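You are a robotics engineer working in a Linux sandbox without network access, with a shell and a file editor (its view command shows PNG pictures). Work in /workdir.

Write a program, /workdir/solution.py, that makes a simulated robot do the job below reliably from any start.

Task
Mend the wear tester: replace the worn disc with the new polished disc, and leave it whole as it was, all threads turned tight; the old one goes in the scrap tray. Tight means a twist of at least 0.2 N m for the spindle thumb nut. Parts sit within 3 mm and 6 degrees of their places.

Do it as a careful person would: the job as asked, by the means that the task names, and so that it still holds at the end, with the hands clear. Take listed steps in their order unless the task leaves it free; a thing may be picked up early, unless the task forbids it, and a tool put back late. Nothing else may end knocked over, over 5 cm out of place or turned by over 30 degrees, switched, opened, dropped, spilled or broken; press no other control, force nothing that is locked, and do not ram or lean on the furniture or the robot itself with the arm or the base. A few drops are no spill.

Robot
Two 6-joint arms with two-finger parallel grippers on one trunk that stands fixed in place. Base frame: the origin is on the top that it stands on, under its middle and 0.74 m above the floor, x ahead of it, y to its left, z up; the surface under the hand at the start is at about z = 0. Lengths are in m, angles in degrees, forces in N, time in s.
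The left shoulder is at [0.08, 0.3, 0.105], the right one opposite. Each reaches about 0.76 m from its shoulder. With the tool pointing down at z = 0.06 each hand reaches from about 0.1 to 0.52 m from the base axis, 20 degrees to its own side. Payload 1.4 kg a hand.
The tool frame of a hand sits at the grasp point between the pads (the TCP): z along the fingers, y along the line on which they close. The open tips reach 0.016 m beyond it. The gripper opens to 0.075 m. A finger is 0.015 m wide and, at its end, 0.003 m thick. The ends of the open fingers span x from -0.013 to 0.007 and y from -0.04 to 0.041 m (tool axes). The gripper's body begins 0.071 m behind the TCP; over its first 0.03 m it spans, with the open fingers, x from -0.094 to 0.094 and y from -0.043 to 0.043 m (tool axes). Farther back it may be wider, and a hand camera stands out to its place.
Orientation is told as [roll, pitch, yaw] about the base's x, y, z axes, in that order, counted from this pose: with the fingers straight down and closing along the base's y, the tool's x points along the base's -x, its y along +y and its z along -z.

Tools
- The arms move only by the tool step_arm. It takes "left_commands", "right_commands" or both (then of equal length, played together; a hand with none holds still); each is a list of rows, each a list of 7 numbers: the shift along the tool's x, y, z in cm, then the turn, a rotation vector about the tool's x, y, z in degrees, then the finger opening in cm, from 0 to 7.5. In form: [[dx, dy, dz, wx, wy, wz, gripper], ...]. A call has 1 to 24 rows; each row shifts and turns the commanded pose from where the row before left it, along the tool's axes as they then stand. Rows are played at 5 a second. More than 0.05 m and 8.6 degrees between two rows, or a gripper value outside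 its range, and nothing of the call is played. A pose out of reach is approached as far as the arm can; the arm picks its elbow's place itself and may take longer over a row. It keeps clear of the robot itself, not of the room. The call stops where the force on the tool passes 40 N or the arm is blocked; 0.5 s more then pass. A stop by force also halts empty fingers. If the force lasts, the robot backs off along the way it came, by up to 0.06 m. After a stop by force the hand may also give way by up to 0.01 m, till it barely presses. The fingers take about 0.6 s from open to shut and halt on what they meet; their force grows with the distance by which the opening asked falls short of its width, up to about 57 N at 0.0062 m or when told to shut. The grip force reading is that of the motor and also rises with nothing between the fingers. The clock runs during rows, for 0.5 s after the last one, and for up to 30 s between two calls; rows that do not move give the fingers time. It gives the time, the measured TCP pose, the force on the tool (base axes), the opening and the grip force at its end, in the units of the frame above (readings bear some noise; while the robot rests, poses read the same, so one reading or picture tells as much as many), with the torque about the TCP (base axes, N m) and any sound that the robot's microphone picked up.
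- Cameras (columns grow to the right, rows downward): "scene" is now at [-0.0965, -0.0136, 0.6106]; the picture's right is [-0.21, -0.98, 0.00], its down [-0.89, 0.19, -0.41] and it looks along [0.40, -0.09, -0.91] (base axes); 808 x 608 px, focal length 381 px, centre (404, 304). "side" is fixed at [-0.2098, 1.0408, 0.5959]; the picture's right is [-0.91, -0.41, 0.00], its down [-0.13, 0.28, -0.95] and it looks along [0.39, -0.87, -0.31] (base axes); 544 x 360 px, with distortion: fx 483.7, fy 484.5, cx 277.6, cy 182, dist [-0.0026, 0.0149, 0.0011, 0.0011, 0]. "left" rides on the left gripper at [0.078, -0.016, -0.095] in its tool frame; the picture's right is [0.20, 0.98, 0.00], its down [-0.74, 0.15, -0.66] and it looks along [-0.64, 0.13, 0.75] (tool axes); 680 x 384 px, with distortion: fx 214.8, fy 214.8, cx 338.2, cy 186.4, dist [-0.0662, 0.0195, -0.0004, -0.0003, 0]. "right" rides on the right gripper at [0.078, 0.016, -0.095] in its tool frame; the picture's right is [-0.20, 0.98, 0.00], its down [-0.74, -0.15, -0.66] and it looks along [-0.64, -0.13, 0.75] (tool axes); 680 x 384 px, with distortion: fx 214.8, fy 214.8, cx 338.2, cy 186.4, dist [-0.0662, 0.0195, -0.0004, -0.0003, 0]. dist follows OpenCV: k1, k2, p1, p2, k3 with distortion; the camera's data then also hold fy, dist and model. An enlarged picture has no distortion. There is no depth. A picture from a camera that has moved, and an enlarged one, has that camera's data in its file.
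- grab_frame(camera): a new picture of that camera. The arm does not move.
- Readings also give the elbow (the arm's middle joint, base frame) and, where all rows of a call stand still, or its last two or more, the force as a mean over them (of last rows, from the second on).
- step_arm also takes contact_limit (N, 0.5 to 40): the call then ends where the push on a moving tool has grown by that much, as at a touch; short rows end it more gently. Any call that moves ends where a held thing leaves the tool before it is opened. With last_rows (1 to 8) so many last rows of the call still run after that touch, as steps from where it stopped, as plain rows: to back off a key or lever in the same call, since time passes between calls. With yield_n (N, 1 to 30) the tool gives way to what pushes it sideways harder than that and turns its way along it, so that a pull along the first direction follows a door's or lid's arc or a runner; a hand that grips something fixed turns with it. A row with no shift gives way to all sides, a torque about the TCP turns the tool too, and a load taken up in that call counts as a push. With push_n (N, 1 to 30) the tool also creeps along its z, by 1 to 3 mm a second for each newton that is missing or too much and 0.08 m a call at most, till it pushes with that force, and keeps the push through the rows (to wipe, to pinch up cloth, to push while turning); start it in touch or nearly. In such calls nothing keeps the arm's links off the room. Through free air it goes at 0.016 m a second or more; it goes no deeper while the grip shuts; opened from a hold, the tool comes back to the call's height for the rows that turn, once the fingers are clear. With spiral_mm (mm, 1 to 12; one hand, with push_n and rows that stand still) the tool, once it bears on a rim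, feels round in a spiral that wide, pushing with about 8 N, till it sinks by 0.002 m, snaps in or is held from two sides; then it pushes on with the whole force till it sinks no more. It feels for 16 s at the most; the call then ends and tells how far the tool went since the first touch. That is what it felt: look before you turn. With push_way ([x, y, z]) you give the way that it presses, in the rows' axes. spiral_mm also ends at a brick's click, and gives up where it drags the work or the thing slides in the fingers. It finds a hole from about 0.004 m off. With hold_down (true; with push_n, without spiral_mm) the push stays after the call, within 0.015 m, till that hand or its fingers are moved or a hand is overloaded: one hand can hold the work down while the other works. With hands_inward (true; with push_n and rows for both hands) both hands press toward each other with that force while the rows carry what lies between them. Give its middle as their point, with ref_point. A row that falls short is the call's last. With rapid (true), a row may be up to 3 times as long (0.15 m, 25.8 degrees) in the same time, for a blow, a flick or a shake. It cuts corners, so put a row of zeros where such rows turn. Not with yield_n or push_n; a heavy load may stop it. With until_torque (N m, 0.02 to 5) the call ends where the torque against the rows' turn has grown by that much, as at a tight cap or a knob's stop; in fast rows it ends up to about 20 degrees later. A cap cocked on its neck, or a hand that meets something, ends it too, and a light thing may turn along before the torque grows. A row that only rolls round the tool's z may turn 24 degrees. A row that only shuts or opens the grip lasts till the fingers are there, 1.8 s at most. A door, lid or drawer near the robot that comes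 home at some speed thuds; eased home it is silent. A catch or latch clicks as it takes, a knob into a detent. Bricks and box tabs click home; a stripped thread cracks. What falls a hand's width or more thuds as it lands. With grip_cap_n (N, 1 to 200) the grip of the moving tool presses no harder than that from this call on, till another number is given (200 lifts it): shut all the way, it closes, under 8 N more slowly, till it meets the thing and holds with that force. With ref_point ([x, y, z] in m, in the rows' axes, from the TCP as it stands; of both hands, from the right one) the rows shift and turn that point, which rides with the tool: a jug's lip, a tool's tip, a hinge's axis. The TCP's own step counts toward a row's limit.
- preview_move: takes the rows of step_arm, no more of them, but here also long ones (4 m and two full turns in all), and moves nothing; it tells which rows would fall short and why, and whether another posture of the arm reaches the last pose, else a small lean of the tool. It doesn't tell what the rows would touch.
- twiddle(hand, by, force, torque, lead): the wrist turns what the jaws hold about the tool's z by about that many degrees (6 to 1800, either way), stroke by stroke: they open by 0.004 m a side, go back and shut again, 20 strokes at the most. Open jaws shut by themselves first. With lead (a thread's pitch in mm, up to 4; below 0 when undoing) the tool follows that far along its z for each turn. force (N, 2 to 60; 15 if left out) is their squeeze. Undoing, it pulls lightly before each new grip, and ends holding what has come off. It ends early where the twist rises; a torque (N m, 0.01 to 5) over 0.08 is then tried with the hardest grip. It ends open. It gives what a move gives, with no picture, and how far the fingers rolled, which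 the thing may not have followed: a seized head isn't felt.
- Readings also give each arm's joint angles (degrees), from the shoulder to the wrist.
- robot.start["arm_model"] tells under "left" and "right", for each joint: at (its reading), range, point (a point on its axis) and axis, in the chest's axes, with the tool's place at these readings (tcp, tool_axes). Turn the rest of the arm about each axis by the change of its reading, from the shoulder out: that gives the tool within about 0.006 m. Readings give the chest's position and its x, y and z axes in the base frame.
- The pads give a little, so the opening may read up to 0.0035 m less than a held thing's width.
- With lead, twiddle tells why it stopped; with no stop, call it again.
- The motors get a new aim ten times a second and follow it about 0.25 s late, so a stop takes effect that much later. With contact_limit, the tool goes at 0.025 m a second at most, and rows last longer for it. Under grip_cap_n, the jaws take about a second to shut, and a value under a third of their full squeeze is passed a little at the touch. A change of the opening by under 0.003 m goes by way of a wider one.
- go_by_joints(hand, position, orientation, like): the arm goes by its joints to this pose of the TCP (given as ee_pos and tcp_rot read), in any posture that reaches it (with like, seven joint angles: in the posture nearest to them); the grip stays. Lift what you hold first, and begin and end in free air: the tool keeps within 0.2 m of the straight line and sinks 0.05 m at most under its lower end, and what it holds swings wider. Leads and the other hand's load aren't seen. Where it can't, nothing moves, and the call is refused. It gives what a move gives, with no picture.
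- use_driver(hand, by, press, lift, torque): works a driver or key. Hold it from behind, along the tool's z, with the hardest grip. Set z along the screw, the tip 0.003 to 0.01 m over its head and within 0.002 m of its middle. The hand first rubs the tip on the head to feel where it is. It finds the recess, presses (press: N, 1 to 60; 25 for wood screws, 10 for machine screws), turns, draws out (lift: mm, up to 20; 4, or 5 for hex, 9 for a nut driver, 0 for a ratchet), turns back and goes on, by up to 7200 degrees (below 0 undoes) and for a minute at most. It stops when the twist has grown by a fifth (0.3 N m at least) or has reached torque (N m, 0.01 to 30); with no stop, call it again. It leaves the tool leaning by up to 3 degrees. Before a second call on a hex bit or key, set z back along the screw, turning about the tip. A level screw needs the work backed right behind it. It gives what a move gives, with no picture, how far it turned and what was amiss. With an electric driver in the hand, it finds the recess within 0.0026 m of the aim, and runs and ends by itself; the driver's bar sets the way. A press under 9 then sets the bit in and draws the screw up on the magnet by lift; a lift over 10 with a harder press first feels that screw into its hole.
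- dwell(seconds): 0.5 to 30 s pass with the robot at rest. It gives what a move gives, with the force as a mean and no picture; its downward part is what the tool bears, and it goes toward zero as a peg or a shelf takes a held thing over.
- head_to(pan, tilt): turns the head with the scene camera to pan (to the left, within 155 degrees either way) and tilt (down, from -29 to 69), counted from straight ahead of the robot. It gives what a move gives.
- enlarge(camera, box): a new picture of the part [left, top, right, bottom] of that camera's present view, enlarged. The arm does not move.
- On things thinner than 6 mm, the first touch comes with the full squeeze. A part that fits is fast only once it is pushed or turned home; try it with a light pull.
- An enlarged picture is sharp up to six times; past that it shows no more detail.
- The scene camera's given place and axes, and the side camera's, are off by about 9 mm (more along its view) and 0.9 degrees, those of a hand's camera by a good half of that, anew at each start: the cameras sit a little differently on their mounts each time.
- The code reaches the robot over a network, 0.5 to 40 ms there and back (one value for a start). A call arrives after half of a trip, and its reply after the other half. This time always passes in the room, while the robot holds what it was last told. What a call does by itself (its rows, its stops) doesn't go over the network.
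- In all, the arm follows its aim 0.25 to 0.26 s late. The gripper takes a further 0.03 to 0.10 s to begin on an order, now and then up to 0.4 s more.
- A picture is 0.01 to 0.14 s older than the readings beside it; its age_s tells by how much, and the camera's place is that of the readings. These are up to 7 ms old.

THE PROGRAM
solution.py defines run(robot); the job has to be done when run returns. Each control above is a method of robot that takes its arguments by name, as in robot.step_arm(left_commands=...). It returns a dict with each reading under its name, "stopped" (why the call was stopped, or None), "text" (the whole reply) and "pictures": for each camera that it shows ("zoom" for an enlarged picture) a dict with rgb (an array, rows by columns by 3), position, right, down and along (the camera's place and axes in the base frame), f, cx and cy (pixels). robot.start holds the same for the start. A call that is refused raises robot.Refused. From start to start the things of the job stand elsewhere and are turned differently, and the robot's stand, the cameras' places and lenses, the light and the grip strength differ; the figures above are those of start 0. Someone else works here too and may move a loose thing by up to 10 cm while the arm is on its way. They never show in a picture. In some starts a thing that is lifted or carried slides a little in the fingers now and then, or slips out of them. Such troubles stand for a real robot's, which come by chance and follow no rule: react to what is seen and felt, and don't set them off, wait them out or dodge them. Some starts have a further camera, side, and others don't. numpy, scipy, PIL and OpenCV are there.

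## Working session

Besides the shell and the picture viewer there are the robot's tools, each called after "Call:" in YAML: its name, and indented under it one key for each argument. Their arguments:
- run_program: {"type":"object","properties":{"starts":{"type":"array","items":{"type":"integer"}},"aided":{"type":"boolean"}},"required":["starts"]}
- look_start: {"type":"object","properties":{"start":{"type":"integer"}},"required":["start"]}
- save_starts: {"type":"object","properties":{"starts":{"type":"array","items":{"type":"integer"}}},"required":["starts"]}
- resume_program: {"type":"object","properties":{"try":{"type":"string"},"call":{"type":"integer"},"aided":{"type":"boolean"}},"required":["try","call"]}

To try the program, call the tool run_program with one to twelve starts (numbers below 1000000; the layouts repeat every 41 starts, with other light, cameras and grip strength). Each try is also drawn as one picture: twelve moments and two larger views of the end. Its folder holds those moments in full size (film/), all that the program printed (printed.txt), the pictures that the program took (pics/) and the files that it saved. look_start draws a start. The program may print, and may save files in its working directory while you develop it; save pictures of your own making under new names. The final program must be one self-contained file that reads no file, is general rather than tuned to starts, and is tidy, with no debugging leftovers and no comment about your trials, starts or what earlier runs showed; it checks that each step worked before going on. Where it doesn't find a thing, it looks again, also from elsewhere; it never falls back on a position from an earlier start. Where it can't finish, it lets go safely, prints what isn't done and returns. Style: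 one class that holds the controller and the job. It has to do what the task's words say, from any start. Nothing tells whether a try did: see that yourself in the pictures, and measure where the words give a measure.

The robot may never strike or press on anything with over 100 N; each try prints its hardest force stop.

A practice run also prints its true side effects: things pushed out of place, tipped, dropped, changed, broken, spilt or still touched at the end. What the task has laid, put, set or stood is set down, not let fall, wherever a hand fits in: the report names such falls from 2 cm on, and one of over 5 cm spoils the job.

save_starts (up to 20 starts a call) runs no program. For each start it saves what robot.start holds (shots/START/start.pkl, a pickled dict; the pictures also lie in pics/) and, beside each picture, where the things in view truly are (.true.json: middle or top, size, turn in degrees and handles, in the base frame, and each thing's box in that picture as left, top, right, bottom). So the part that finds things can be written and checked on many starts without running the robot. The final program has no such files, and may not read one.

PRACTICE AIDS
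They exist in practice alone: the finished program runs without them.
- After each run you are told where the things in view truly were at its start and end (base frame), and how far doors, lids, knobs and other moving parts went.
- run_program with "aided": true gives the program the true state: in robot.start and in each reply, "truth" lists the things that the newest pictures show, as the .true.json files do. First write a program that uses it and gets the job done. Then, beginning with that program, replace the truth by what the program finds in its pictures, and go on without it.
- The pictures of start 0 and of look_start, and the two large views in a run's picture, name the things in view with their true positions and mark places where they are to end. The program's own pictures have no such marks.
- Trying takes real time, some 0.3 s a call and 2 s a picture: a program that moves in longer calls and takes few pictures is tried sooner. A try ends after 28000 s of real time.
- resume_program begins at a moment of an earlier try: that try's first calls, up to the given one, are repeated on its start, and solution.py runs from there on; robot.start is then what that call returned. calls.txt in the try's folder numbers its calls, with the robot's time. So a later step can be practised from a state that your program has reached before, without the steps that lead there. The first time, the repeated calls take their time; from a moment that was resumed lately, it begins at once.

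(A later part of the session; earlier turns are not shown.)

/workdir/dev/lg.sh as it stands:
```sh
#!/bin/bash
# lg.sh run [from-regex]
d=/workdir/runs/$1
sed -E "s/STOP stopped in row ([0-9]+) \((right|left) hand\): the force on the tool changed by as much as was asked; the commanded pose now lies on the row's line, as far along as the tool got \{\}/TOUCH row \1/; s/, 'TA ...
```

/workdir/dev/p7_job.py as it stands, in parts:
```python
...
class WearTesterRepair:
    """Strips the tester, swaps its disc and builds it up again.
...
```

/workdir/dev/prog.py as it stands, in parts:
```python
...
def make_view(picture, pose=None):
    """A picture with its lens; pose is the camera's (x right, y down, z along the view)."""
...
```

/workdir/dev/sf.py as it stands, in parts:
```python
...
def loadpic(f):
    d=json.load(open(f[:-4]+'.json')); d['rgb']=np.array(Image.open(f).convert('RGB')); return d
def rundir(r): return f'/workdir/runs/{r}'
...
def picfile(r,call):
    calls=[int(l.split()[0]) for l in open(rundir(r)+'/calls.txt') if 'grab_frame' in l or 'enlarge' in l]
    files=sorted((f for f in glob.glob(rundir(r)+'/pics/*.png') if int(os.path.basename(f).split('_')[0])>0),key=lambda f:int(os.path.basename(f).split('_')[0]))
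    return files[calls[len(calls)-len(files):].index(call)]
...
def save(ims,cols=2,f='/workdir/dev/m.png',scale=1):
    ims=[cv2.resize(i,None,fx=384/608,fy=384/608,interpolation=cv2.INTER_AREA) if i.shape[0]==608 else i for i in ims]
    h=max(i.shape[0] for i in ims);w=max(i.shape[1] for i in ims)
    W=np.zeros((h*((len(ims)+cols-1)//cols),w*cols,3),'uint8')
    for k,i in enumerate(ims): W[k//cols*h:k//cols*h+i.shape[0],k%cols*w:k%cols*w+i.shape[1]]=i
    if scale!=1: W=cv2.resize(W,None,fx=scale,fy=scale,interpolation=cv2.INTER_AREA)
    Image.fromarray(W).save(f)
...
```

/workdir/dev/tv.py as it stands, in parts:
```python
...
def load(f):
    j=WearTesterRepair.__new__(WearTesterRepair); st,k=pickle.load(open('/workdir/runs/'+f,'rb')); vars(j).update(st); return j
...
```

```bash
cd /workdir/dev; W=170 ./lg.sh 027_start12 'TEST DROP' | awk '/== worn/{exit} 1' | head -50; W=150 ./lg.sh 027_start12 '== bridge -> tester' | head -14; grep 'parking' ../runs/027_start12/log.txt
```

```text
!! TEST DROP ('washer', 'table') #159
!! #160 the washer slipped out of the fingers
!! back off #160
  #161 fingers 56 gap 55.4 force 0.1 F[-1.0, -1.3, -1.3]
== washer -> table #162 t=277.6
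  #163 travel right [ 51 344 158  -3   0   0] cpu 0.0
  #164 fit50 look_at ['worn disc'] d[-0.9 1.9 1.2|-0.1 0.1 -0.1] share 0.87 n 587 ev 244
  #165 fit51 identify ['washer'] d[0.8 0.7 1.4|0.0 -0.1 -0.0] share 0.20 n 27 ev -14 tilt 0 z 68
  #165 fit52 identify ['washer'] d[0.0 0.7 0.1|-0.1 0.1 -0.0] share 0.22 n 32 ev -14 tilt 0 z 84
  identify 2 guesses cpu 0.1
  #167 fit73 identify ['washer'] d[-2.0 8.9 -0.0|-0.7 0.3 22.7] share 0.76 n 16 ev 9 tilt 91 z 44
  #167 fit61 identify ['washer'] d[-18.2 2.1 -0.9|-28.5 -7.9 5.8] share 0.30 n 19 ev 1 tilt 54 z 61
  #167 fit53 identify ['washer'] d[0.0 0.0 0.0|0.0 0.0 0.0] share 0.00 n 0 ev 0 tilt 0 z 0
  identify 27 guesses cpu 1.8
  #168 fit100 identify ['washer'] d[-13.0 9.0 -0.8|-2.0 -1.2 0.5] share 0.45 n 54 ev 5 tilt 92 z 43
  #168 fit102 identify ['washer'] d[-7.2 13.6 -0.5|-1.8 -1.8 -17.2] share 0.38 n 40 ev 3 tilt 92 z 43
  #168 fit80 identify ['washer'] d[0.0 0.0 0.0|0.0 0.0 0.0] share 0.00 n 0 ev 0 tilt 0 z 0
  identify 23 guesses cpu 1.6
  #169 fit105 identify ['washer'] d[-2.7 1.7 -0.1|4.5 28.9 -3.6] share 0.46 n 44 ev 18 tilt 54 z 40
  #169 fit116 identify ['washer'] d[-23.8 -3.2 -1.1|0.1 -0.0 3.9] share 0.00 n 0 ev 0 tilt 90 z -1
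  #169 fit118 identify ['washer'] d[0.0 0.0 0.0|0.0 0.0 0.0] share 0.00 n 0 ev -1 tilt 90 z 0
  identify 21 guesses cpu 2.3
  #170 fit142 identify ['washer'] d[2.5 -6.5 0.2|-0.1 0.3 -13.0] share 0.36 n 20 ev 4 tilt 90 z 44
  #170 fit124 identify ['washer'] d[0.0 0.0 0.0|0.0 0.0 0.0] share 0.00 n 0 ev 0 tilt 0 z 0
  #170 fit125 identify ['washer'] d[0.0 0.0 0.0|0.0 0.0 0.0] share 0.00 n 0 ev 0 tilt 0 z 4
  identify 22 guesses cpu 1.4
  #172 travel right [-45 200 210 -20   0   0] cpu 0.9
  #174 fit147 identify ['washer'] d[2.6 0.9 -0.1|0.2 -24.7 -0.4] share 0.94 n 137 ev 67 tilt 0 z 5
  #174 fit149 identify ['washer'] d[2.9 1.0 -0.4|0.3 25.0 0.5] share 0.94 n 136 ev 67 tilt 0 z 5
  #174 fit150 identify ['washer'] d[2.8 1.0 -0.3|-24.3 0.1 0.3] share 0.94 n 136 ev 67 tilt 1 z 5
  identify 11 guesses cpu 1.2
  #174 examine washer table mid [0.48  0.071 0.004] tilt 0 yaw -180 | truth [0.477, 0.074, 0.004] tilt 0 yaw -92.0
  #175 fingers 75 gap 74.9 force 0.2 F[-0.3, -0.1, 0.5]
  #176 fit157 calibrate [] d[2.4 5.5 -4.6|0.1 0.2 0.3] share 0.86 n 153 ev 80
  #177 travel left [-57 200 210 -20   0   0] cpu 0.0
  #178 fit158 look_at ['worn disc'] d[-8.1 0.9 3.6|-1.0 -1.8 5.0] share 0.96 n 705 ev 346
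  #179 travel left [-29 478  74  -4   0 -50] cpu 0.1
  #180 fit159 identify ['washer'] d[2.6 4.4 2.0|0.7 -1.3 0.1] share 0.83 n 119 ev 38 tilt 2 z 2
  #180 fit160 identify ['washer'] d[2.6 4.4 2.0|0.7 -1.3 0.0] share 0.82 n 118 ev 38 tilt 1 z 2
  #180 fit161 identify ['washer'] d[2.6 4.4 2.0|0.5 -26.1 -0.8] share 0.82 n 119 ev 38 tilt 1 z 2
  identify 12 guesses cpu 1.3
  #180 examined mid [0.483 0.076 0.004] tilt 0 yaw 0 |  truth [0.477, 0.074, 0.004] tilt 0 yaw -92.0
  #180 found washer table mid [0.483 0.076 0.004] tilt 0 yaw 0 | truth [0.477, 0.074, 0.004] tilt 0 yaw -92.0
== bridge -> tester #367 t=586.1
  plan merit 10.3 right [-69 271  18  -4   2  29] w 28 down 0->0 cpu 0.0
  #369 travel right [-69 271 143  -4   2  29] cpu 2.2
  #370 fit219 look_at ['pin'] d[11.8 27.3 0.3|-1.2 3.4 -2.7] share 0.20 n 56 ev -28
!! #370 the bridge is not where it was
!! back off #370
  #371 fingers 68 gap 68.2 force 0.1 F[0.0, -1.2, 1.7]
== bridge -> tester #372 t=603.1
  #374 travel right [ 50 337 235 -15   0 -50] cpu 1.7
  #375 fit220 look_at ['new disc'] d[-5.8 2.7 6.7|0.2 0.2 1.2] share 0.91 n 469 ev 174
  #376 fit221 identify ['bridge'] d[-0.5 -0.3 -0.3|0.5 -0.0 -0.1] share 0.13 n 33 ev -37 tilt 1 z 92
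  #376 fit222 identify ['bridge'] d[0.1 -0.4 0.2|-2.0 0.8 0.1] share 0.07 n 17 ev -45 tilt 2 z 106
  identify 2 guesses cpu 0.1
  #378 fit230 identify ['bridge'] d[2.1 -2.2 17.2|-4.0 1.6 2.0] share 0.62 n 109 ev 29 tilt 55 z 16
  parking [-110  275   19  -20    0    0] 0->0 cpu 0.5
  parking [-69 276  16  -4   2  29] 0->0 cpu 1.7
  parking [ 25 206  21   1   1 -30] 0->0 cpu 0.5
  parking [-90 281  17   1   0   0] 0->0 cpu 0.5
  parking [-45 291  18 -38   0   0] 0->0 cpu 1.2
```

View /workdir/runs/027_start12/film.png

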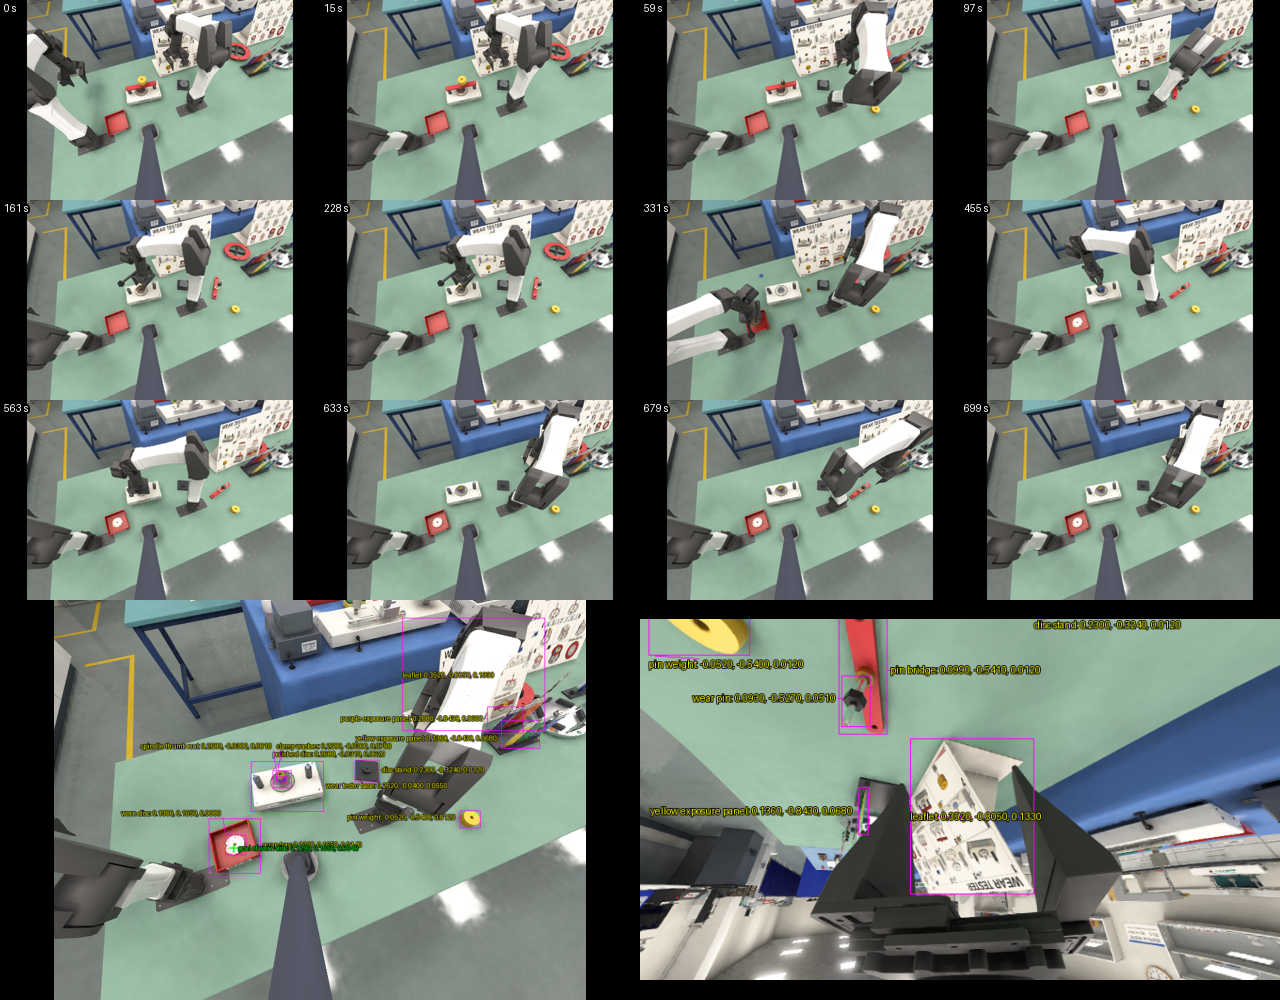

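```bash
cd /workdir/dev; W=170 ./lg.sh 027_start12 '== washer -> tester' | awk '/== nut/{exit} 1' | grep -v 'identify' | head -40
```

```text
== washer -> tester #227 t=376.1
  plan right [ 42 561  18 -38   2   3] w 28 down 0->0 cpu 0.7
  #228 travel right [ 41 538  48 -38   2   3] cpu 0.0
  #229 fit187 look_at ['washer'] d[6.9 -6.8 4.1|0.9 -0.8 -0.0] share 0.82 n 120 ev 40
  #230 descend z 33.6 calls 1 miss[-0.0 1.3 3.3|0.4 -0.4 0.5] trim[1.8 -0.8 -3.9|0.1 0.1 -0.4] F[-1.5, -2.0, -0.1]
  #231 fit188 look_at ['washer'] d[1.3 -0.5 0.5|0.3 -0.0 -0.0] share 0.84 n 122 ev 35
  #232 descend z 18.2 calls 1 miss[0.3 0.5 -0.2|-0.0 0.3 0.2] trim[1.8 0.5 -0.6|0.4 -0.3 -0.0] F[-2.7, -2.3, -0.3]
  #233 fingers 0 gap 26.0 force 49.6 F[-2.0, -1.1, 0.1]
  #235 fit189 look_at_load ['washer'] d[-0.7 0.2 -0.1|-0.2 0.2 0.1] share 0.73 n 94 ev 36
  parking [-45 291  18 -38   0   0] 0->0 cpu 1.2
  #238 travel right [-45 291  58 -38   0   0] cpu 1.1
  #239 descend z 29.7 calls 1 miss[1.3 0.9 -1.8|0.5 0.1 0.4] trim[-5.6 0.6 -5.7|0.6 0.5 -0.8] F[-0.1, 1.9, 2.3]
  #240 step_arm {} STOP None {'the right forearm leant on something, up to 4 N': ''} F[1.1, 1.9, 4.2] M[0.04, 0.06, -0.03] gap 0.026
  #242 touch high 7.3 off[2.0 -6.3 7.3|-1.6 -1.2 -0.5]
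  #243 fingers 48 gap 48.1 force 0.0 F[-0.1, 0.4, 0.9]
  #245 fit190 look_at ['washer'] d[-4.2 -0.6 0.2|3.0 -6.0 0.3] share 0.71 n 103 ev 23
  plan merit 10.4 right [-45 300  17   0   0 -15] w 28 down 0->0 cpu 0.2
  #246 step_arm {} STOP None {'the right forearm leant on something, up to 13 N': ''} F[-0.3, 0.8, 1.1] M[0.05, -0.02, -0.01] gap 0.0481
  #246 travel right [-45 300  48   0   0 -15] cpu 0.1
  #247 fit191 look_at ['washer'] d[2.3 -6.0 -4.7|-1.9 3.0 0.0] share 0.83 n 119 ev 26
  #248 step_arm {} STOP None {'the right forearm leant on something, up to 10 N': ''} F[0.1, 2.8, 3.8] M[0.03, 0.0, -0.04] gap 0.0481
  #248 descend z 29.7 calls 1 miss[0.2 2.3 -2.9|0.8 0.1 0.1] trim[-4.1 -0.9 -4.4|0.8 0.8 -0.4] F[0.1, 2.8, 3.8]
  #249 fit192 look_at ['washer'] d[1.3 -0.5 1.4|-0.2 0.5 0.0] share 0.67 n 95 ev 16
  #250 step_arm {} STOP None {'the right forearm leant on something, up to 10 N': ''} F[-1.1, 2.3, 2.1] M[-0.04, 0.0, -0.03] gap 0.0481
  #252 descend z 16.8 calls 3 miss[3.9 -4.6 1.2|-1.2 -1.2 0.3] trim[-3.6 3.6 -8.2|1.8 1.0 -0.3] F[-0.3, -0.1, 3.9]
  #253 fingers 0 gap 26.7 force 50.5 F[0.5, -0.1, 4.8]
  #255 fit193 look_at_load ['washer'] d[-2.1 -0.0 1.5|0.1 1.3 0.0] share 0.81 n 93 ev 27
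  #257 travel right [ 51 337 129   1   0  13] cpu 2.1
  #258 fit194 look_at ['new disc'] d[1.8 0.7 -2.2|0.6 -0.4 -0.8] share 0.82 n 505 ev 212
  #259 fit195 look_at_load ['washer'] d[-0.1 0.1 0.1|0.1 -0.0 -0.0] share 0.77 n 88 ev 26
  #260 descend z 112.8 calls 1 miss[0.2 -2.2 0.2|-0.0 -0.4 0.0] trim[1.4 1.7 -1.5|0.0 0.3 -0.1] F[-2.4, -2.8, -1.1]
  #261 fit196 look_at ['new disc'] d[-0.2 -0.4 -0.1|-0.0 -0.0 -0.1] share 0.84 n 492 ev 219
  ~load est-true [0.7 0.5 0.9] tilt 0.4/1
  #262 descend z 103.8 calls 1 miss[-0.3 -0.6 2.5|0.3 -0.3 -0.1] trim[1.6 -0.4 -1.2|-0.1 -0.2 -0.1] F[1.1, 1.3, 0.4]
  #265 touch high -0.1 off[0.4 -0.1 0.3|0.1 -0.1 0.1]
  #266 fingers 48 gap 47.5 force 0.1 F[0.6, 0.8, 1.5]
  #268 fit197 look_at ['new disc'] d[0.5 0.2 0.3|0.1 0.0 0.1] share 0.84 n 581 ev 227
```

```bash
cd /workdir/dev; grep -l leant ../runs/02[567]*/log.txt; W=170 ./lg.sh 027_start12 '#376 fit222' | head -50; echo; W=170 ./lg.sh 027_start3 'TEST DROP' | head -60
```

```text
../runs/027_start12/log.txt
  #376 fit222 identify ['bridge'] d[0.1 -0.4 0.2|-2.0 0.8 0.1] share 0.07 n 17 ev -45 tilt 2 z 106
  identify 2 guesses cpu 0.1
  #378 fit230 identify ['bridge'] d[2.1 -2.2 17.2|-4.0 1.6 2.0] share 0.62 n 109 ev 29 tilt 55 z 16
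  #378 fit232 identify ['bridge'] d[3.4 -4.1 5.2|-1.5 2.1 2.1] share 0.62 n 105 ev 27 tilt 56 z 1
  #378 fit227 identify ['bridge'] d[5.8 -6.8 -0.7|1.3 -4.7 -2.7] share 0.59 n 119 ev 26 tilt 146 z -3
  identify 16 guesses cpu 3.1
  #378 examine bridge table mid [ 0.082 -0.458  0.072] tilt 55 yaw -72 | truth [0.099, -0.541, 0.012] tilt 0 yaw 105.0
  #380 travel right [-82 170 192 -15   0 -50] cpu 1.0
  #381 fit239 look_at ['new disc'] d[0.0 0.0 0.0|0.0 0.0 0.0] share 0.00 n 0 ev 0
  #382 fit255 identify ['bridge'] d[18.0 -11.0 4.5|-3.3 -7.8 0.3] share 0.17 n 30 ev -24 tilt 53 z 27
  #382 fit247 identify ['bridge'] d[20.8 -10.8 10.7|-0.9 -7.8 -1.4] share 0.17 n 30 ev -26 tilt 125 z 30
  #382 fit251 identify ['bridge'] d[19.3 -19.2 -3.4|-1.9 -6.0 -0.1] share 0.14 n 25 ev -27 tilt 127 z 17
  identify 17 guesses cpu 3.5
  #382 examined None
  #383 travel right [-45 200 210 -20   0   0] cpu 0.0
  #386 fit257 identify ['bridge'] d[-1.5 -18.3 -27.3|-8.8 -5.4 3.7] share 0.57 n 103 ev 28 tilt 5 z -10
  #386 fit261 identify ['bridge'] d[-0.8 -14.0 -21.6|-6.7 -9.2 2.6] share 0.58 n 102 ev 27 tilt 171 z -13
  #386 fit265 identify ['bridge'] d[2.9 -8.8 -5.6|-6.7 -16.1 2.1] share 0.53 n 134 ev 24 tilt 15 z 10
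  identify 16 guesses cpu 3.0
  #387 travel right [ 45 200 210 -20   0   0] cpu 0.0
  #390 travel right [  0 200 210 -20   0   0] cpu 0.0
  #393 travel right [ 80 200 210 -20   0   0] cpu 0.0
  #396 fit273 identify ['bridge'] d[-0.0 0.1 -1.9|-0.2 3.3 -5.2] share 0.77 n 80 ev 37 tilt 29 z 2
  #396 fit278 identify ['bridge'] d[12.3 -2.7 -7.9|-0.5 7.7 -18.2] share 0.57 n 101 ev 27 tilt 135 z -6
  #396 fit279 identify ['bridge'] d[1.5 -1.8 -10.1|-0.3 4.3 -3.2] share 0.60 n 89 ev 27 tilt 94 z -10
  identify 16 guesses cpu 3.5
  #396 examine bridge table mid [0.124 0.178 0.053] tilt 29 yaw -81 | truth [0.099, -0.541, 0.012] tilt 0 yaw 105.0
  #398 travel right [  82  402  173   -6    0 -100] cpu 1.7
  #399 fit289 look_at ['new disc'] d[0.7 -4.1 2.0|-0.2 0.5 -0.7] share 0.82 n 450 ev 191
  #400 fit298 identify ['bridge'] d[-14.1 0.9 -25.3|-6.8 3.7 -5.9] share 0.21 n 29 ev -14 tilt 61 z -34
  #400 fit300 identify ['bridge'] d[6.4 13.4 6.2|-5.2 -2.6 2.0] share 0.13 n 14 ev -16 tilt 56 z -2
  #400 fit292 identify ['bridge'] d[-11.4 -1.6 8.0|-2.2 -2.4 -1.7] share 0.17 n 32 ev -21 tilt 52 z 4
  identify 17 guesses cpu 3.5
  #400 examined None
  #402 travel right [-80 200 210 -20   0   0] cpu 2.7
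  #404 fit314 identify ['bridge'] d[3.9 -2.3 16.7|-4.1 1.3 0.6] share 0.58 n 104 ev 25 tilt 55 z 16
  #404 fit316 identify ['bridge'] d[3.9 -2.6 14.1|-5.5 2.9 1.7] share 0.59 n 104 ev 25 tilt 56 z 14
  #404 fit310 identify ['bridge'] d[5.9 -5.7 10.8|-3.7 -2.5 -1.7] share 0.58 n 113 ev 21 tilt 129 z 11
  identify 16 guesses cpu 3.1
  #406 travel right [ 20 200 210 -20   0   0] cpu 0.0
  #409 fit329 identify ['bridge'] d[0.5 -0.2 -0.8|1.2 -2.0 1.6] share 0.52 n 25 ev 1 tilt 88 z 3
  #409 fit337 identify ['bridge'] d[-0.2 -0.1 -0.5|0.2 -3.6 2.3] share 0.39 n 12 ev -1 tilt 94 z 3
  #409 fit335 identify ['bridge'] d[-2.3 0.4 0.2|0.0 1.0 0.8] share 0.11 n 2 ev -3 tilt 153 z 7
  identify 16 guesses cpu 2.3
  #410 travel right [-20 200 210 -20   0   0] cpu 0.0
  #413 fit341 identify ['bridge'] d[0.7 -0.1 1.9|4.1 -2.5 -1.5] share 0.38 n 59 ev 8 tilt 93 z -1
  #413 fit353 identify ['bridge'] d[-0.3 -1.8 -0.8|3.3 -1.2 -0.3] share 0.38 n 60 ev 7 tilt 91 z -3
  #413 fit345 identify ['bridge'] d[0.8 -0.7 3.6|3.4 0.3 0.5] share 0.31 n 50 ev -1 tilt 90 z 2
  identify 16 guesses cpu 2.4
  #413 found bridge lost mid [ 0.149 -0.544  0.006] tilt 0 yaw 140 | truth [0.099, -0.541, 0.012] tilt 0 yaw 105.0

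!! TEST DROP ('bridge', 'tester') #366
!! #367 the bridge slipped out of the fingers
!! back off #367
  #368 fingers 56 gap 56.4 force 0.1 F[-0.4, 1.1, -0.9]
== bridge -> tester #369 t=563.9
  #370 travel right [ 34 314 235 -18   0   0] cpu 0.0
  #371 fit190 look_at ['new disc'] d[7.5 -0.8 -1.3|-0.2 -0.7 -0.8] share 0.85 n 413 ev 173
  #372 fit191 identify ['bridge'] d[0.4 0.3 0.6|0.2 0.6 -0.0] share 0.09 n 23 ev -41 tilt 1 z 93
  #372 fit192 identify ['bridge'] d[0.5 0.2 0.6|-1.4 -0.5 0.1] share 0.08 n 20 ev -43 tilt 1 z 108
  identify 2 guesses cpu 0.2
  #374 travel right [-45 200 210 -20   0   0] cpu 0.0
  #377 travel right [ 45 200 210 -20   0   0] cpu 0.0
  #380 fit205 identify ['bridge'] d[-0.4 1.1 0.7|-11.2 -7.1 -3.7] share 0.58 n 88 ev 36 tilt 151 z 9
  #380 fit193 identify ['bridge'] d[-1.0 4.0 -0.3|-9.1 -5.7 1.3] share 0.55 n 92 ev 35 tilt 29 z 7
  #380 fit194 identify ['bridge'] d[-1.5 2.9 0.2|17.0 2.6 -21.3] share 0.56 n 84 ev 34 tilt 36 z 6
  identify 16 guesses cpu 2.8
  #381 travel right [  0 200 210 -20   0   0] cpu 0.0
  #384 travel right [ 80 200 210 -20   0   0] cpu 0.0
  #388 travel right [-80 200 210 -20   0   0] cpu 0.1
  #391 travel right [ 20 200 210 -20   0   0] cpu 0.0
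  #394 fit217 identify ['bridge'] d[0.2 7.0 -0.6|-6.3 -4.6 2.3] share 0.61 n 99 ev 32 tilt 29 z 5
  #394 fit212 identify ['bridge'] d[-1.8 -10.2 19.2|-1.1 -4.7 3.1] share 0.45 n 109 ev 31 tilt 133 z 25
  #394 fit222 identify ['bridge'] d[-6.9 -10.2 21.0|-1.1 -4.7 2.2] share 0.45 n 108 ev 29 tilt 133 z 27
  identify 16 guesses cpu 2.7
  #394 examine bridge table mid [ 0.586 -0.156  0.049] tilt 29 yaw 25 | truth [0.195, -0.208, 0.016] tilt 21 yaw -85.0
  #395 travel right [ 15 505 169 -22   0 -50] cpu 0.0
  #396 fit225 look_at ['new disc'] d[-2.8 -2.9 -1.1|-1.0 0.2 -0.4] share 1.00 n 8 ev 5
  #397 fit240 identify ['bridge'] d[3.5 14.6 20.1|2.5 -0.5 0.0] share 0.14 n 16 ev -15 tilt 124 z 18
  #397 fit230 identify ['bridge'] d[6.2 12.0 13.0|1.2 -1.3 -1.1] share 0.15 n 25 ev -20 tilt 123 z 11
  #397 fit232 identify ['bridge'] d[-5.7 17.6 25.8|1.4 1.3 -2.6] share 0.12 n 19 ev -21 tilt 134 z 22
  identify 17 guesses cpu 3.2
  #397 examined None
  #398 travel right [-20 200 210 -20   0   0] cpu 0.0
  #401 fit246 identify ['bridge'] d[1.2 -0.1 -0.6|2.5 -1.2 -0.2] share 0.79 n 84 ev 45 tilt 128 z 5
  #401 fit250 identify ['bridge'] d[0.0 0.3 -0.3|2.2 -1.3 0.5] share 0.85 n 77 ev 42 tilt 51 z 5
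  #401 fit258 identify ['bridge'] d[-1.1 3.9 5.6|2.8 0.9 0.2] share 0.54 n 85 ev 37 tilt 48 z 9
  identify 16 guesses cpu 2.7
  #401 examine bridge table mid [ 0.6   -0.153  0.049] tilt 51 yaw -153 | truth [0.195, -0.208, 0.016] tilt 21 yaw -85.0
  #402 travel right [ 15 480 169 -18   0 -50] cpu 0.0
  #403 fit259 look_at ['new disc'] d[-3.5 -4.0 -1.0|-0.3 0.2 0.1] share 1.00 n 14 ev 9
  #404 fit273 identify ['bridge'] d[-0.0 16.9 -2.0|1.3 0.3 2.9] share 0.10 n 9 ev -13 tilt 128 z -2
  #404 fit271 identify ['bridge'] d[19.7 0.1 17.4|5.8 -2.8 -3.1] share 0.16 n 31 ev -20 tilt 137 z 25
  #404 fit260 identify ['bridge'] d[21.1 11.8 8.0|-0.2 4.4 -5.6] share 0.14 n 22 ev -21 tilt 55 z 3
  identify 17 guesses cpu 3.5
  #404 examined None
  #404 found bridge lost mid [ 0.209 -0.191  0.057] tilt 2 yaw -86 | truth [0.195, -0.208, 0.016] tilt 21 yaw -85.0
  #406 travel right [-50 200 210 -20   0   0] cpu 0.1
  #407 travel left [ 50 200 210 -20   0   0] cpu 0.0
```

```bash
cd /workdir/dev; cat > off.py <<'E'
# offline: a job from a saved state, wide pictures by call number
from sf import *
import re as _re
def job(r,state):
    st,k=pickle.load(open(f'{rundir(r)}/state_{state}.pkl','rb')); j=WearTesterRepair.__new__(WearTesterRepair); vars(j).update(st); return j
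def calls(r,a,b):
    for l in open(rundir(r)+'/calls.txt'):
        if a<=int(l.split()[0])<=b: print(l.strip()[:110])
def sceneview(j,r,call):
    v=make_view(loadpic(picfile(r,call))); v.pose=j.scene_error@v.pose; return v
E
python3 - <<'E'
from off import *
calls('027_start3',372,380); calls('027_start12',376,386)
os.path.exists('m.png') and os.remove('m.png')
ims=[loadpic(picfile(r,c))['rgb'] for r,c in (('027_start3',373),('027_start3',375),('027_start12',377),('027_start12',378))]
W=np.vstack([np.hstack(ims[:2]),np.hstack(ims[2:])]); Image.fromarray(W).save('m.png')
E
```

```text
372 568.6 s enlarge
373 568.8 s grab_frame
374 573.1 s step_arm
375 573.1 s grab_frame
376 573.4 s grab_frame
377 577.5 s step_arm
378 577.5 s grab_frame
379 577.7 s grab_frame
380 577.9 s enlarge
376 613.8 s enlarge
377 614.0 s grab_frame
378 614.1 s enlarge
379 624.5 s step_arm
380 625.9 s step_arm
381 625.9 s enlarge
382 626.1 s enlarge
383 633.3 s step_arm
384 633.3 s grab_frame
385 634.0 s grab_frame
386 634.1 s enlarge
```

View /workdir/dev/m.png

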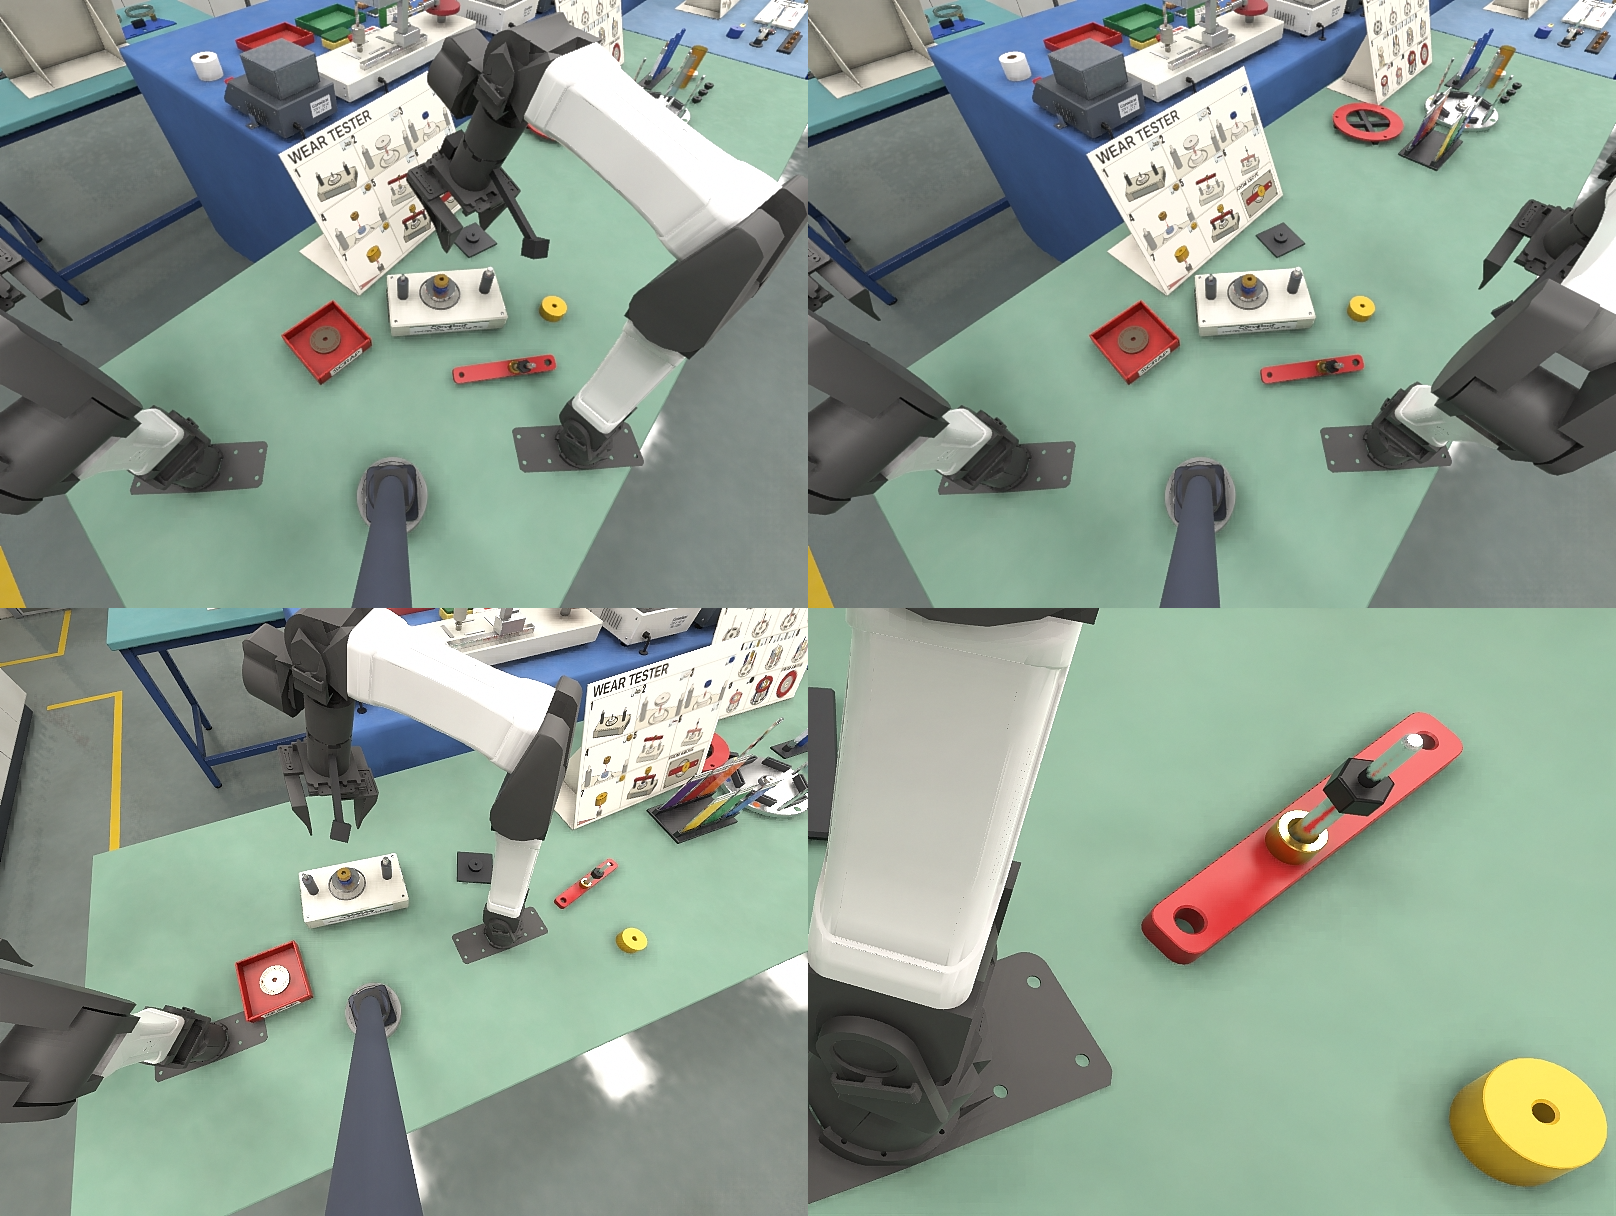

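```bash
cd /workdir/dev; ls; wc -l p*.py hook.py; cat build.sh
```

```text
G.pkl
GF.pkl
GF2.pkl
all0.png
all1.png
ba.py
ba0.py
bak
bak22
bak25
build.sh
chk.py
e1.py
e2.py
e3.py
e_3.py
e_4.py
e_5.py
e_6.py
e_7.py
e_8.py
e_big.py
e_big2.py
ed.py
fing0.py
fing1.py
geo.py
hook.py
kin.py
layouts.json
lg.sh
load.py
m.png
mk.sh
mo.py
mosaic.py
off.py
p1_math.py
p2_shapes.py
p3_vision.py
p4_things.py
p5_arms.py
p6_table.py
p7_job.py
prog.py
refit.py
sf.py
t1.py
t10.py
t11.py
t12.py
t13.py
t14.py
t2.py
t20.py
t21.py
t22.py
t23.py
t24.py
t25.py
t26.py
t27.py
t28.py
t3.py
t4.py
t5.py
t6.py
t7.py
t8.py
t9.py
tplan.py
tu.py
tv.py
tw.py
tx.py
vis0.py
x_nut.py
x_nut2.py
x_prev.py
x_sp.py
    98 p1_math.py
    81 p2_shapes.py
   228 p3_vision.py
   217 p4_things.py
    61 p5_arms.py
   150 p6_table.py
  1041 p7_job.py
  1876 prog.py
   146 hook.py
  3898 total
#!/bin/bash
# build.sh            -> solution.py with the dev hook; build.sh final -> without; extra args: python lines appended
cd /workdir/dev; cat p1_math.py p2_shapes.py p3_vision.py p4_things.py p5_arms.py p6_table.py p7_job.py > /workdir/dev/prog.py
if [ "$1" = final ]; then cp prog.py ../solution.py; else cat prog.py hook.py > ../solution.py; for l in "$@"; do echo "$l" >> ../solution.py; done; fi
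python3 -m py_compile ../solution.py
```

```bash
cd /workdir/dev; cat p1_math.py p2_shapes.py
```

```text
from contextlib import contextmanager
from functools import lru_cache
from itertools import islice, product
from types import SimpleNamespace as NS

import cv2
import numpy as np
from scipy.ndimage import distance_transform_edt, gaussian_filter1d, maximum_filter
from scipy.spatial import ConvexHull
from scipy.spatial.transform import Rotation

MM = 1e-3
DEG = np.pi / 180
UP = np.array([0.0, 0.0, 1.0])
FINGERS_DOWN = np.diag([-1.0, 1.0, -1.0, 1.0])


# ---------------------------------------------------------------- poses (4 x 4 matrices)

def shift(x=0.0, y=0.0, z=0.0):
    T = np.eye(4)
    T[:3, 3] = x, y, z
    return T


def turn(x=0.0, y=0.0, z=0.0):
    """Pose from a rotation vector in degrees."""
    return motion([0, 0, 0, x * DEG, y * DEG, z * DEG])


def motion(d):
    """Pose from a shift (m) and a rotation vector (rad)."""
    T = shift(*d[:3])
    T[:3, :3] = cv2.Rodrigues(np.array(d[3:], float))[0]
    return T


def rotvec(T):
    return Rotation.from_matrix(T[:3, :3]).as_rotvec()


def inv(T):
    out = np.eye(4)
    out[:3, :3] = T[:3, :3].T
    out[:3, 3] = -T[:3, :3].T @ T[:3, 3]
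    return out


def carry(T, points):
    return np.asarray(points) @ T[:3, :3].T + T[:3, 3]


def at(T, position):
    """The orientation of T at another position."""
    out = T.copy()
    out[:3, 3] = position
    return out


def raised(T, height):
    return shift(z=height) @ T


def unit(v):
    return v / np.maximum(np.linalg.norm(v, axis=-1, keepdims=True), 1e-12)


def wrap(angle, period=360.0):
    return (angle + period / 2) % period - period / 2


def yaw_of(T):
    return np.arctan2(T[1, 0], T[0, 0]) / DEG


def tilt_of(T):
    return np.arccos(np.clip(T[2, 2], -1, 1)) / DEG


def upright(T, height):
    """T stood upright at this height."""
    return shift(T[0, 3], T[1, 3], height) @ turn(z=yaw_of(T))


def difference(A, B):
    """The shift and rotation vector, in base axes, that lead from B to A."""
    return np.r_[A[:3, 3] - B[:3, 3], rotvec(A @ inv(B))]


def nudged(T, d):
    return at(motion(d) @ T, T[:3, 3] + d[:3])


def blend(A, B, s):
    """The pose a share s of the way from A to B."""
    T = A @ motion(np.r_[0, 0, 0, s * rotvec(inv(A) @ B)])
    return at(T, A[:3, 3] + s * (B[:3, 3] - A[:3, 3]))


# ---------------------------------------------------------------- shapes (given in mm)

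GREEN, WHITE, RED, PALE = (135, 170, 145), (230, 226, 216), (200, 38, 46), (160, 170, 160)
YELLOW, BLUE, BRASS = (232, 190, 35), (32, 52, 140), (175, 135, 50)
DARK, BROWN, STRIPE, METAL = (62, 62, 66), (135, 100, 80), (25, 95, 70), (np.nan,) * 3


def solid(corners, colour, lines=(), rings=(), barrel=None, wire=0.0, outline_only=False, rough=0.0):
    """A convex body and those of its edges that are looked for; they may be rough by so much. With no corners
    it is a mere mark, or a wire of the given radius."""
    corners = np.array(corners, float).reshape(-1, 3) * MM
    planes = np.unique(ConvexHull(corners).equations.round(7), axis=0) if len(corners) else None
    return NS(corners=corners, planes=planes, colour=np.array(colour, float), wire=wire * MM, rough=rough * MM,
              outline_only=outline_only, lines=[np.array(line, float) * MM for line in lines],
              rings=[np.array(ring, float) * MM for ring in rings],
              barrel=None if barrel is None else np.array(barrel, float) * MM)


def cylinder(radius, z0, z1, colour, x=0.0, edges='top foot side', bevel=0.0, rough=0.0):
    """An upright cylinder; its rims are taken at the middle of their bevel."""
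    rim, foot, top = radius - bevel / 2, z0 + bevel / 2, z1 - bevel / 2
    corners = [(x + rim * np.cos(a), rim * np.sin(a), z) for a in np.arange(32) * np.pi / 16 for z in (foot, top)]
    rings = [(x, 0, z, rim) for name, z in (('foot', foot), ('top', top)) if name in edges]
    barrel = (x, radius, radius, z0 + bevel, z1 - bevel) if 'side' in edges else None
    return solid(corners, colour, rings=rings, barrel=barrel, rough=rough)


def cone(r0, z0, r1, z1, colour):
    """An upright cone from radius r0 at z0 to a blunt tip of radius r1 at z1."""
    corners = [(r * np.cos(a), r * np.sin(a), z) for a in np.arange(16) * np.pi / 8 for r, z in ((r0, z0), (r1, z1))]
    return solid(corners, colour, rings=[(0, 0, z1, r1)], barrel=(0, r0, r1, z0, z1))


def block(x0, x1, y0, y1, z0, z1, colour, corner=0.0, bevel=0.0, edges=True):
    """An upright box whose upright edges are cut by corner and whose level ones by bevel."""
    levels = [(z0, bevel), (z0 + bevel, 0), (z1 - bevel, 0), (z1, bevel)] if bevel else [(z0, 0), (z1, 0)]
    lines = []
    for z, inset in levels:
        lines += [[(x0 + corner, y, z), (x1 - corner, y, z)] for y in (y0 + inset, y1 - inset)]
        lines += [[(x, y0 + corner, z), (x, y1 - corner, z)] for x in (x0 + inset, x1 - inset)]
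    return solid(lines, colour, lines if edges else (), outline_only=bevel > 0)


def hexagon(across, z0, z1, colour):
    """An upright six-sided prism with two flats facing along y."""
    rim = [(across / 3 ** 0.5 * np.cos(a), across / 3 ** 0.5 * np.sin(a)) for a in np.arange(7) * np.pi / 3]
    lines = [[(*a, z), (*b, z)] for a, b in zip(rim, rim[1:]) for z in (z0, z1)]
    return solid(lines, colour, lines + [[(*a, z0), (*a, z1)] for a in rim[1:]], outline_only=True)


def corners_of(bodies):
    return np.vstack([carry(T, solid.corners) for solids, T in bodies for solid in solids])


def surface_points(solids, spacing):
    """Points spread over the faces of the solids."""
    clouds = []
    for corners in (s.corners for s in solids if len(s.corners)):
        for a, b, c in corners[ConvexHull(corners).simplices]:
            n = int(max(np.linalg.norm(b - a), np.linalg.norm(c - a), np.linalg.norm(c - b)) / spacing) + 1
            u, v = np.triu_indices(n + 1)
            clouds.append(a + np.outer(u / n, b - a) + np.outer(1 - v / n, c - a))
    points = np.vstack(clouds)
    return points[np.unique((points / spacing).round(), axis=0, return_index=True)[1]]


def distance_to_bodies(points, bodies):
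    """Each point's distance to the nearest solid (a lower bound, negative inside)."""
    nearest = np.full(len(points), np.inf)
    for solids, T in bodies:
        local = carry(inv(T), points)
        for solid in solids:
            if solid.planes is not None:
                nearest = np.minimum(nearest, (solid.planes[:, :3] @ local.T + solid.planes[:, 3:]).max(0))
    return nearest


def distance_to_segment(points, a, b):
    s = np.clip((points - a) @ (b - a) / max((b - a) @ (b - a), 1e-9), 0, 1)
    return np.linalg.norm(points - a - np.outer(s, b - a), axis=1)
```

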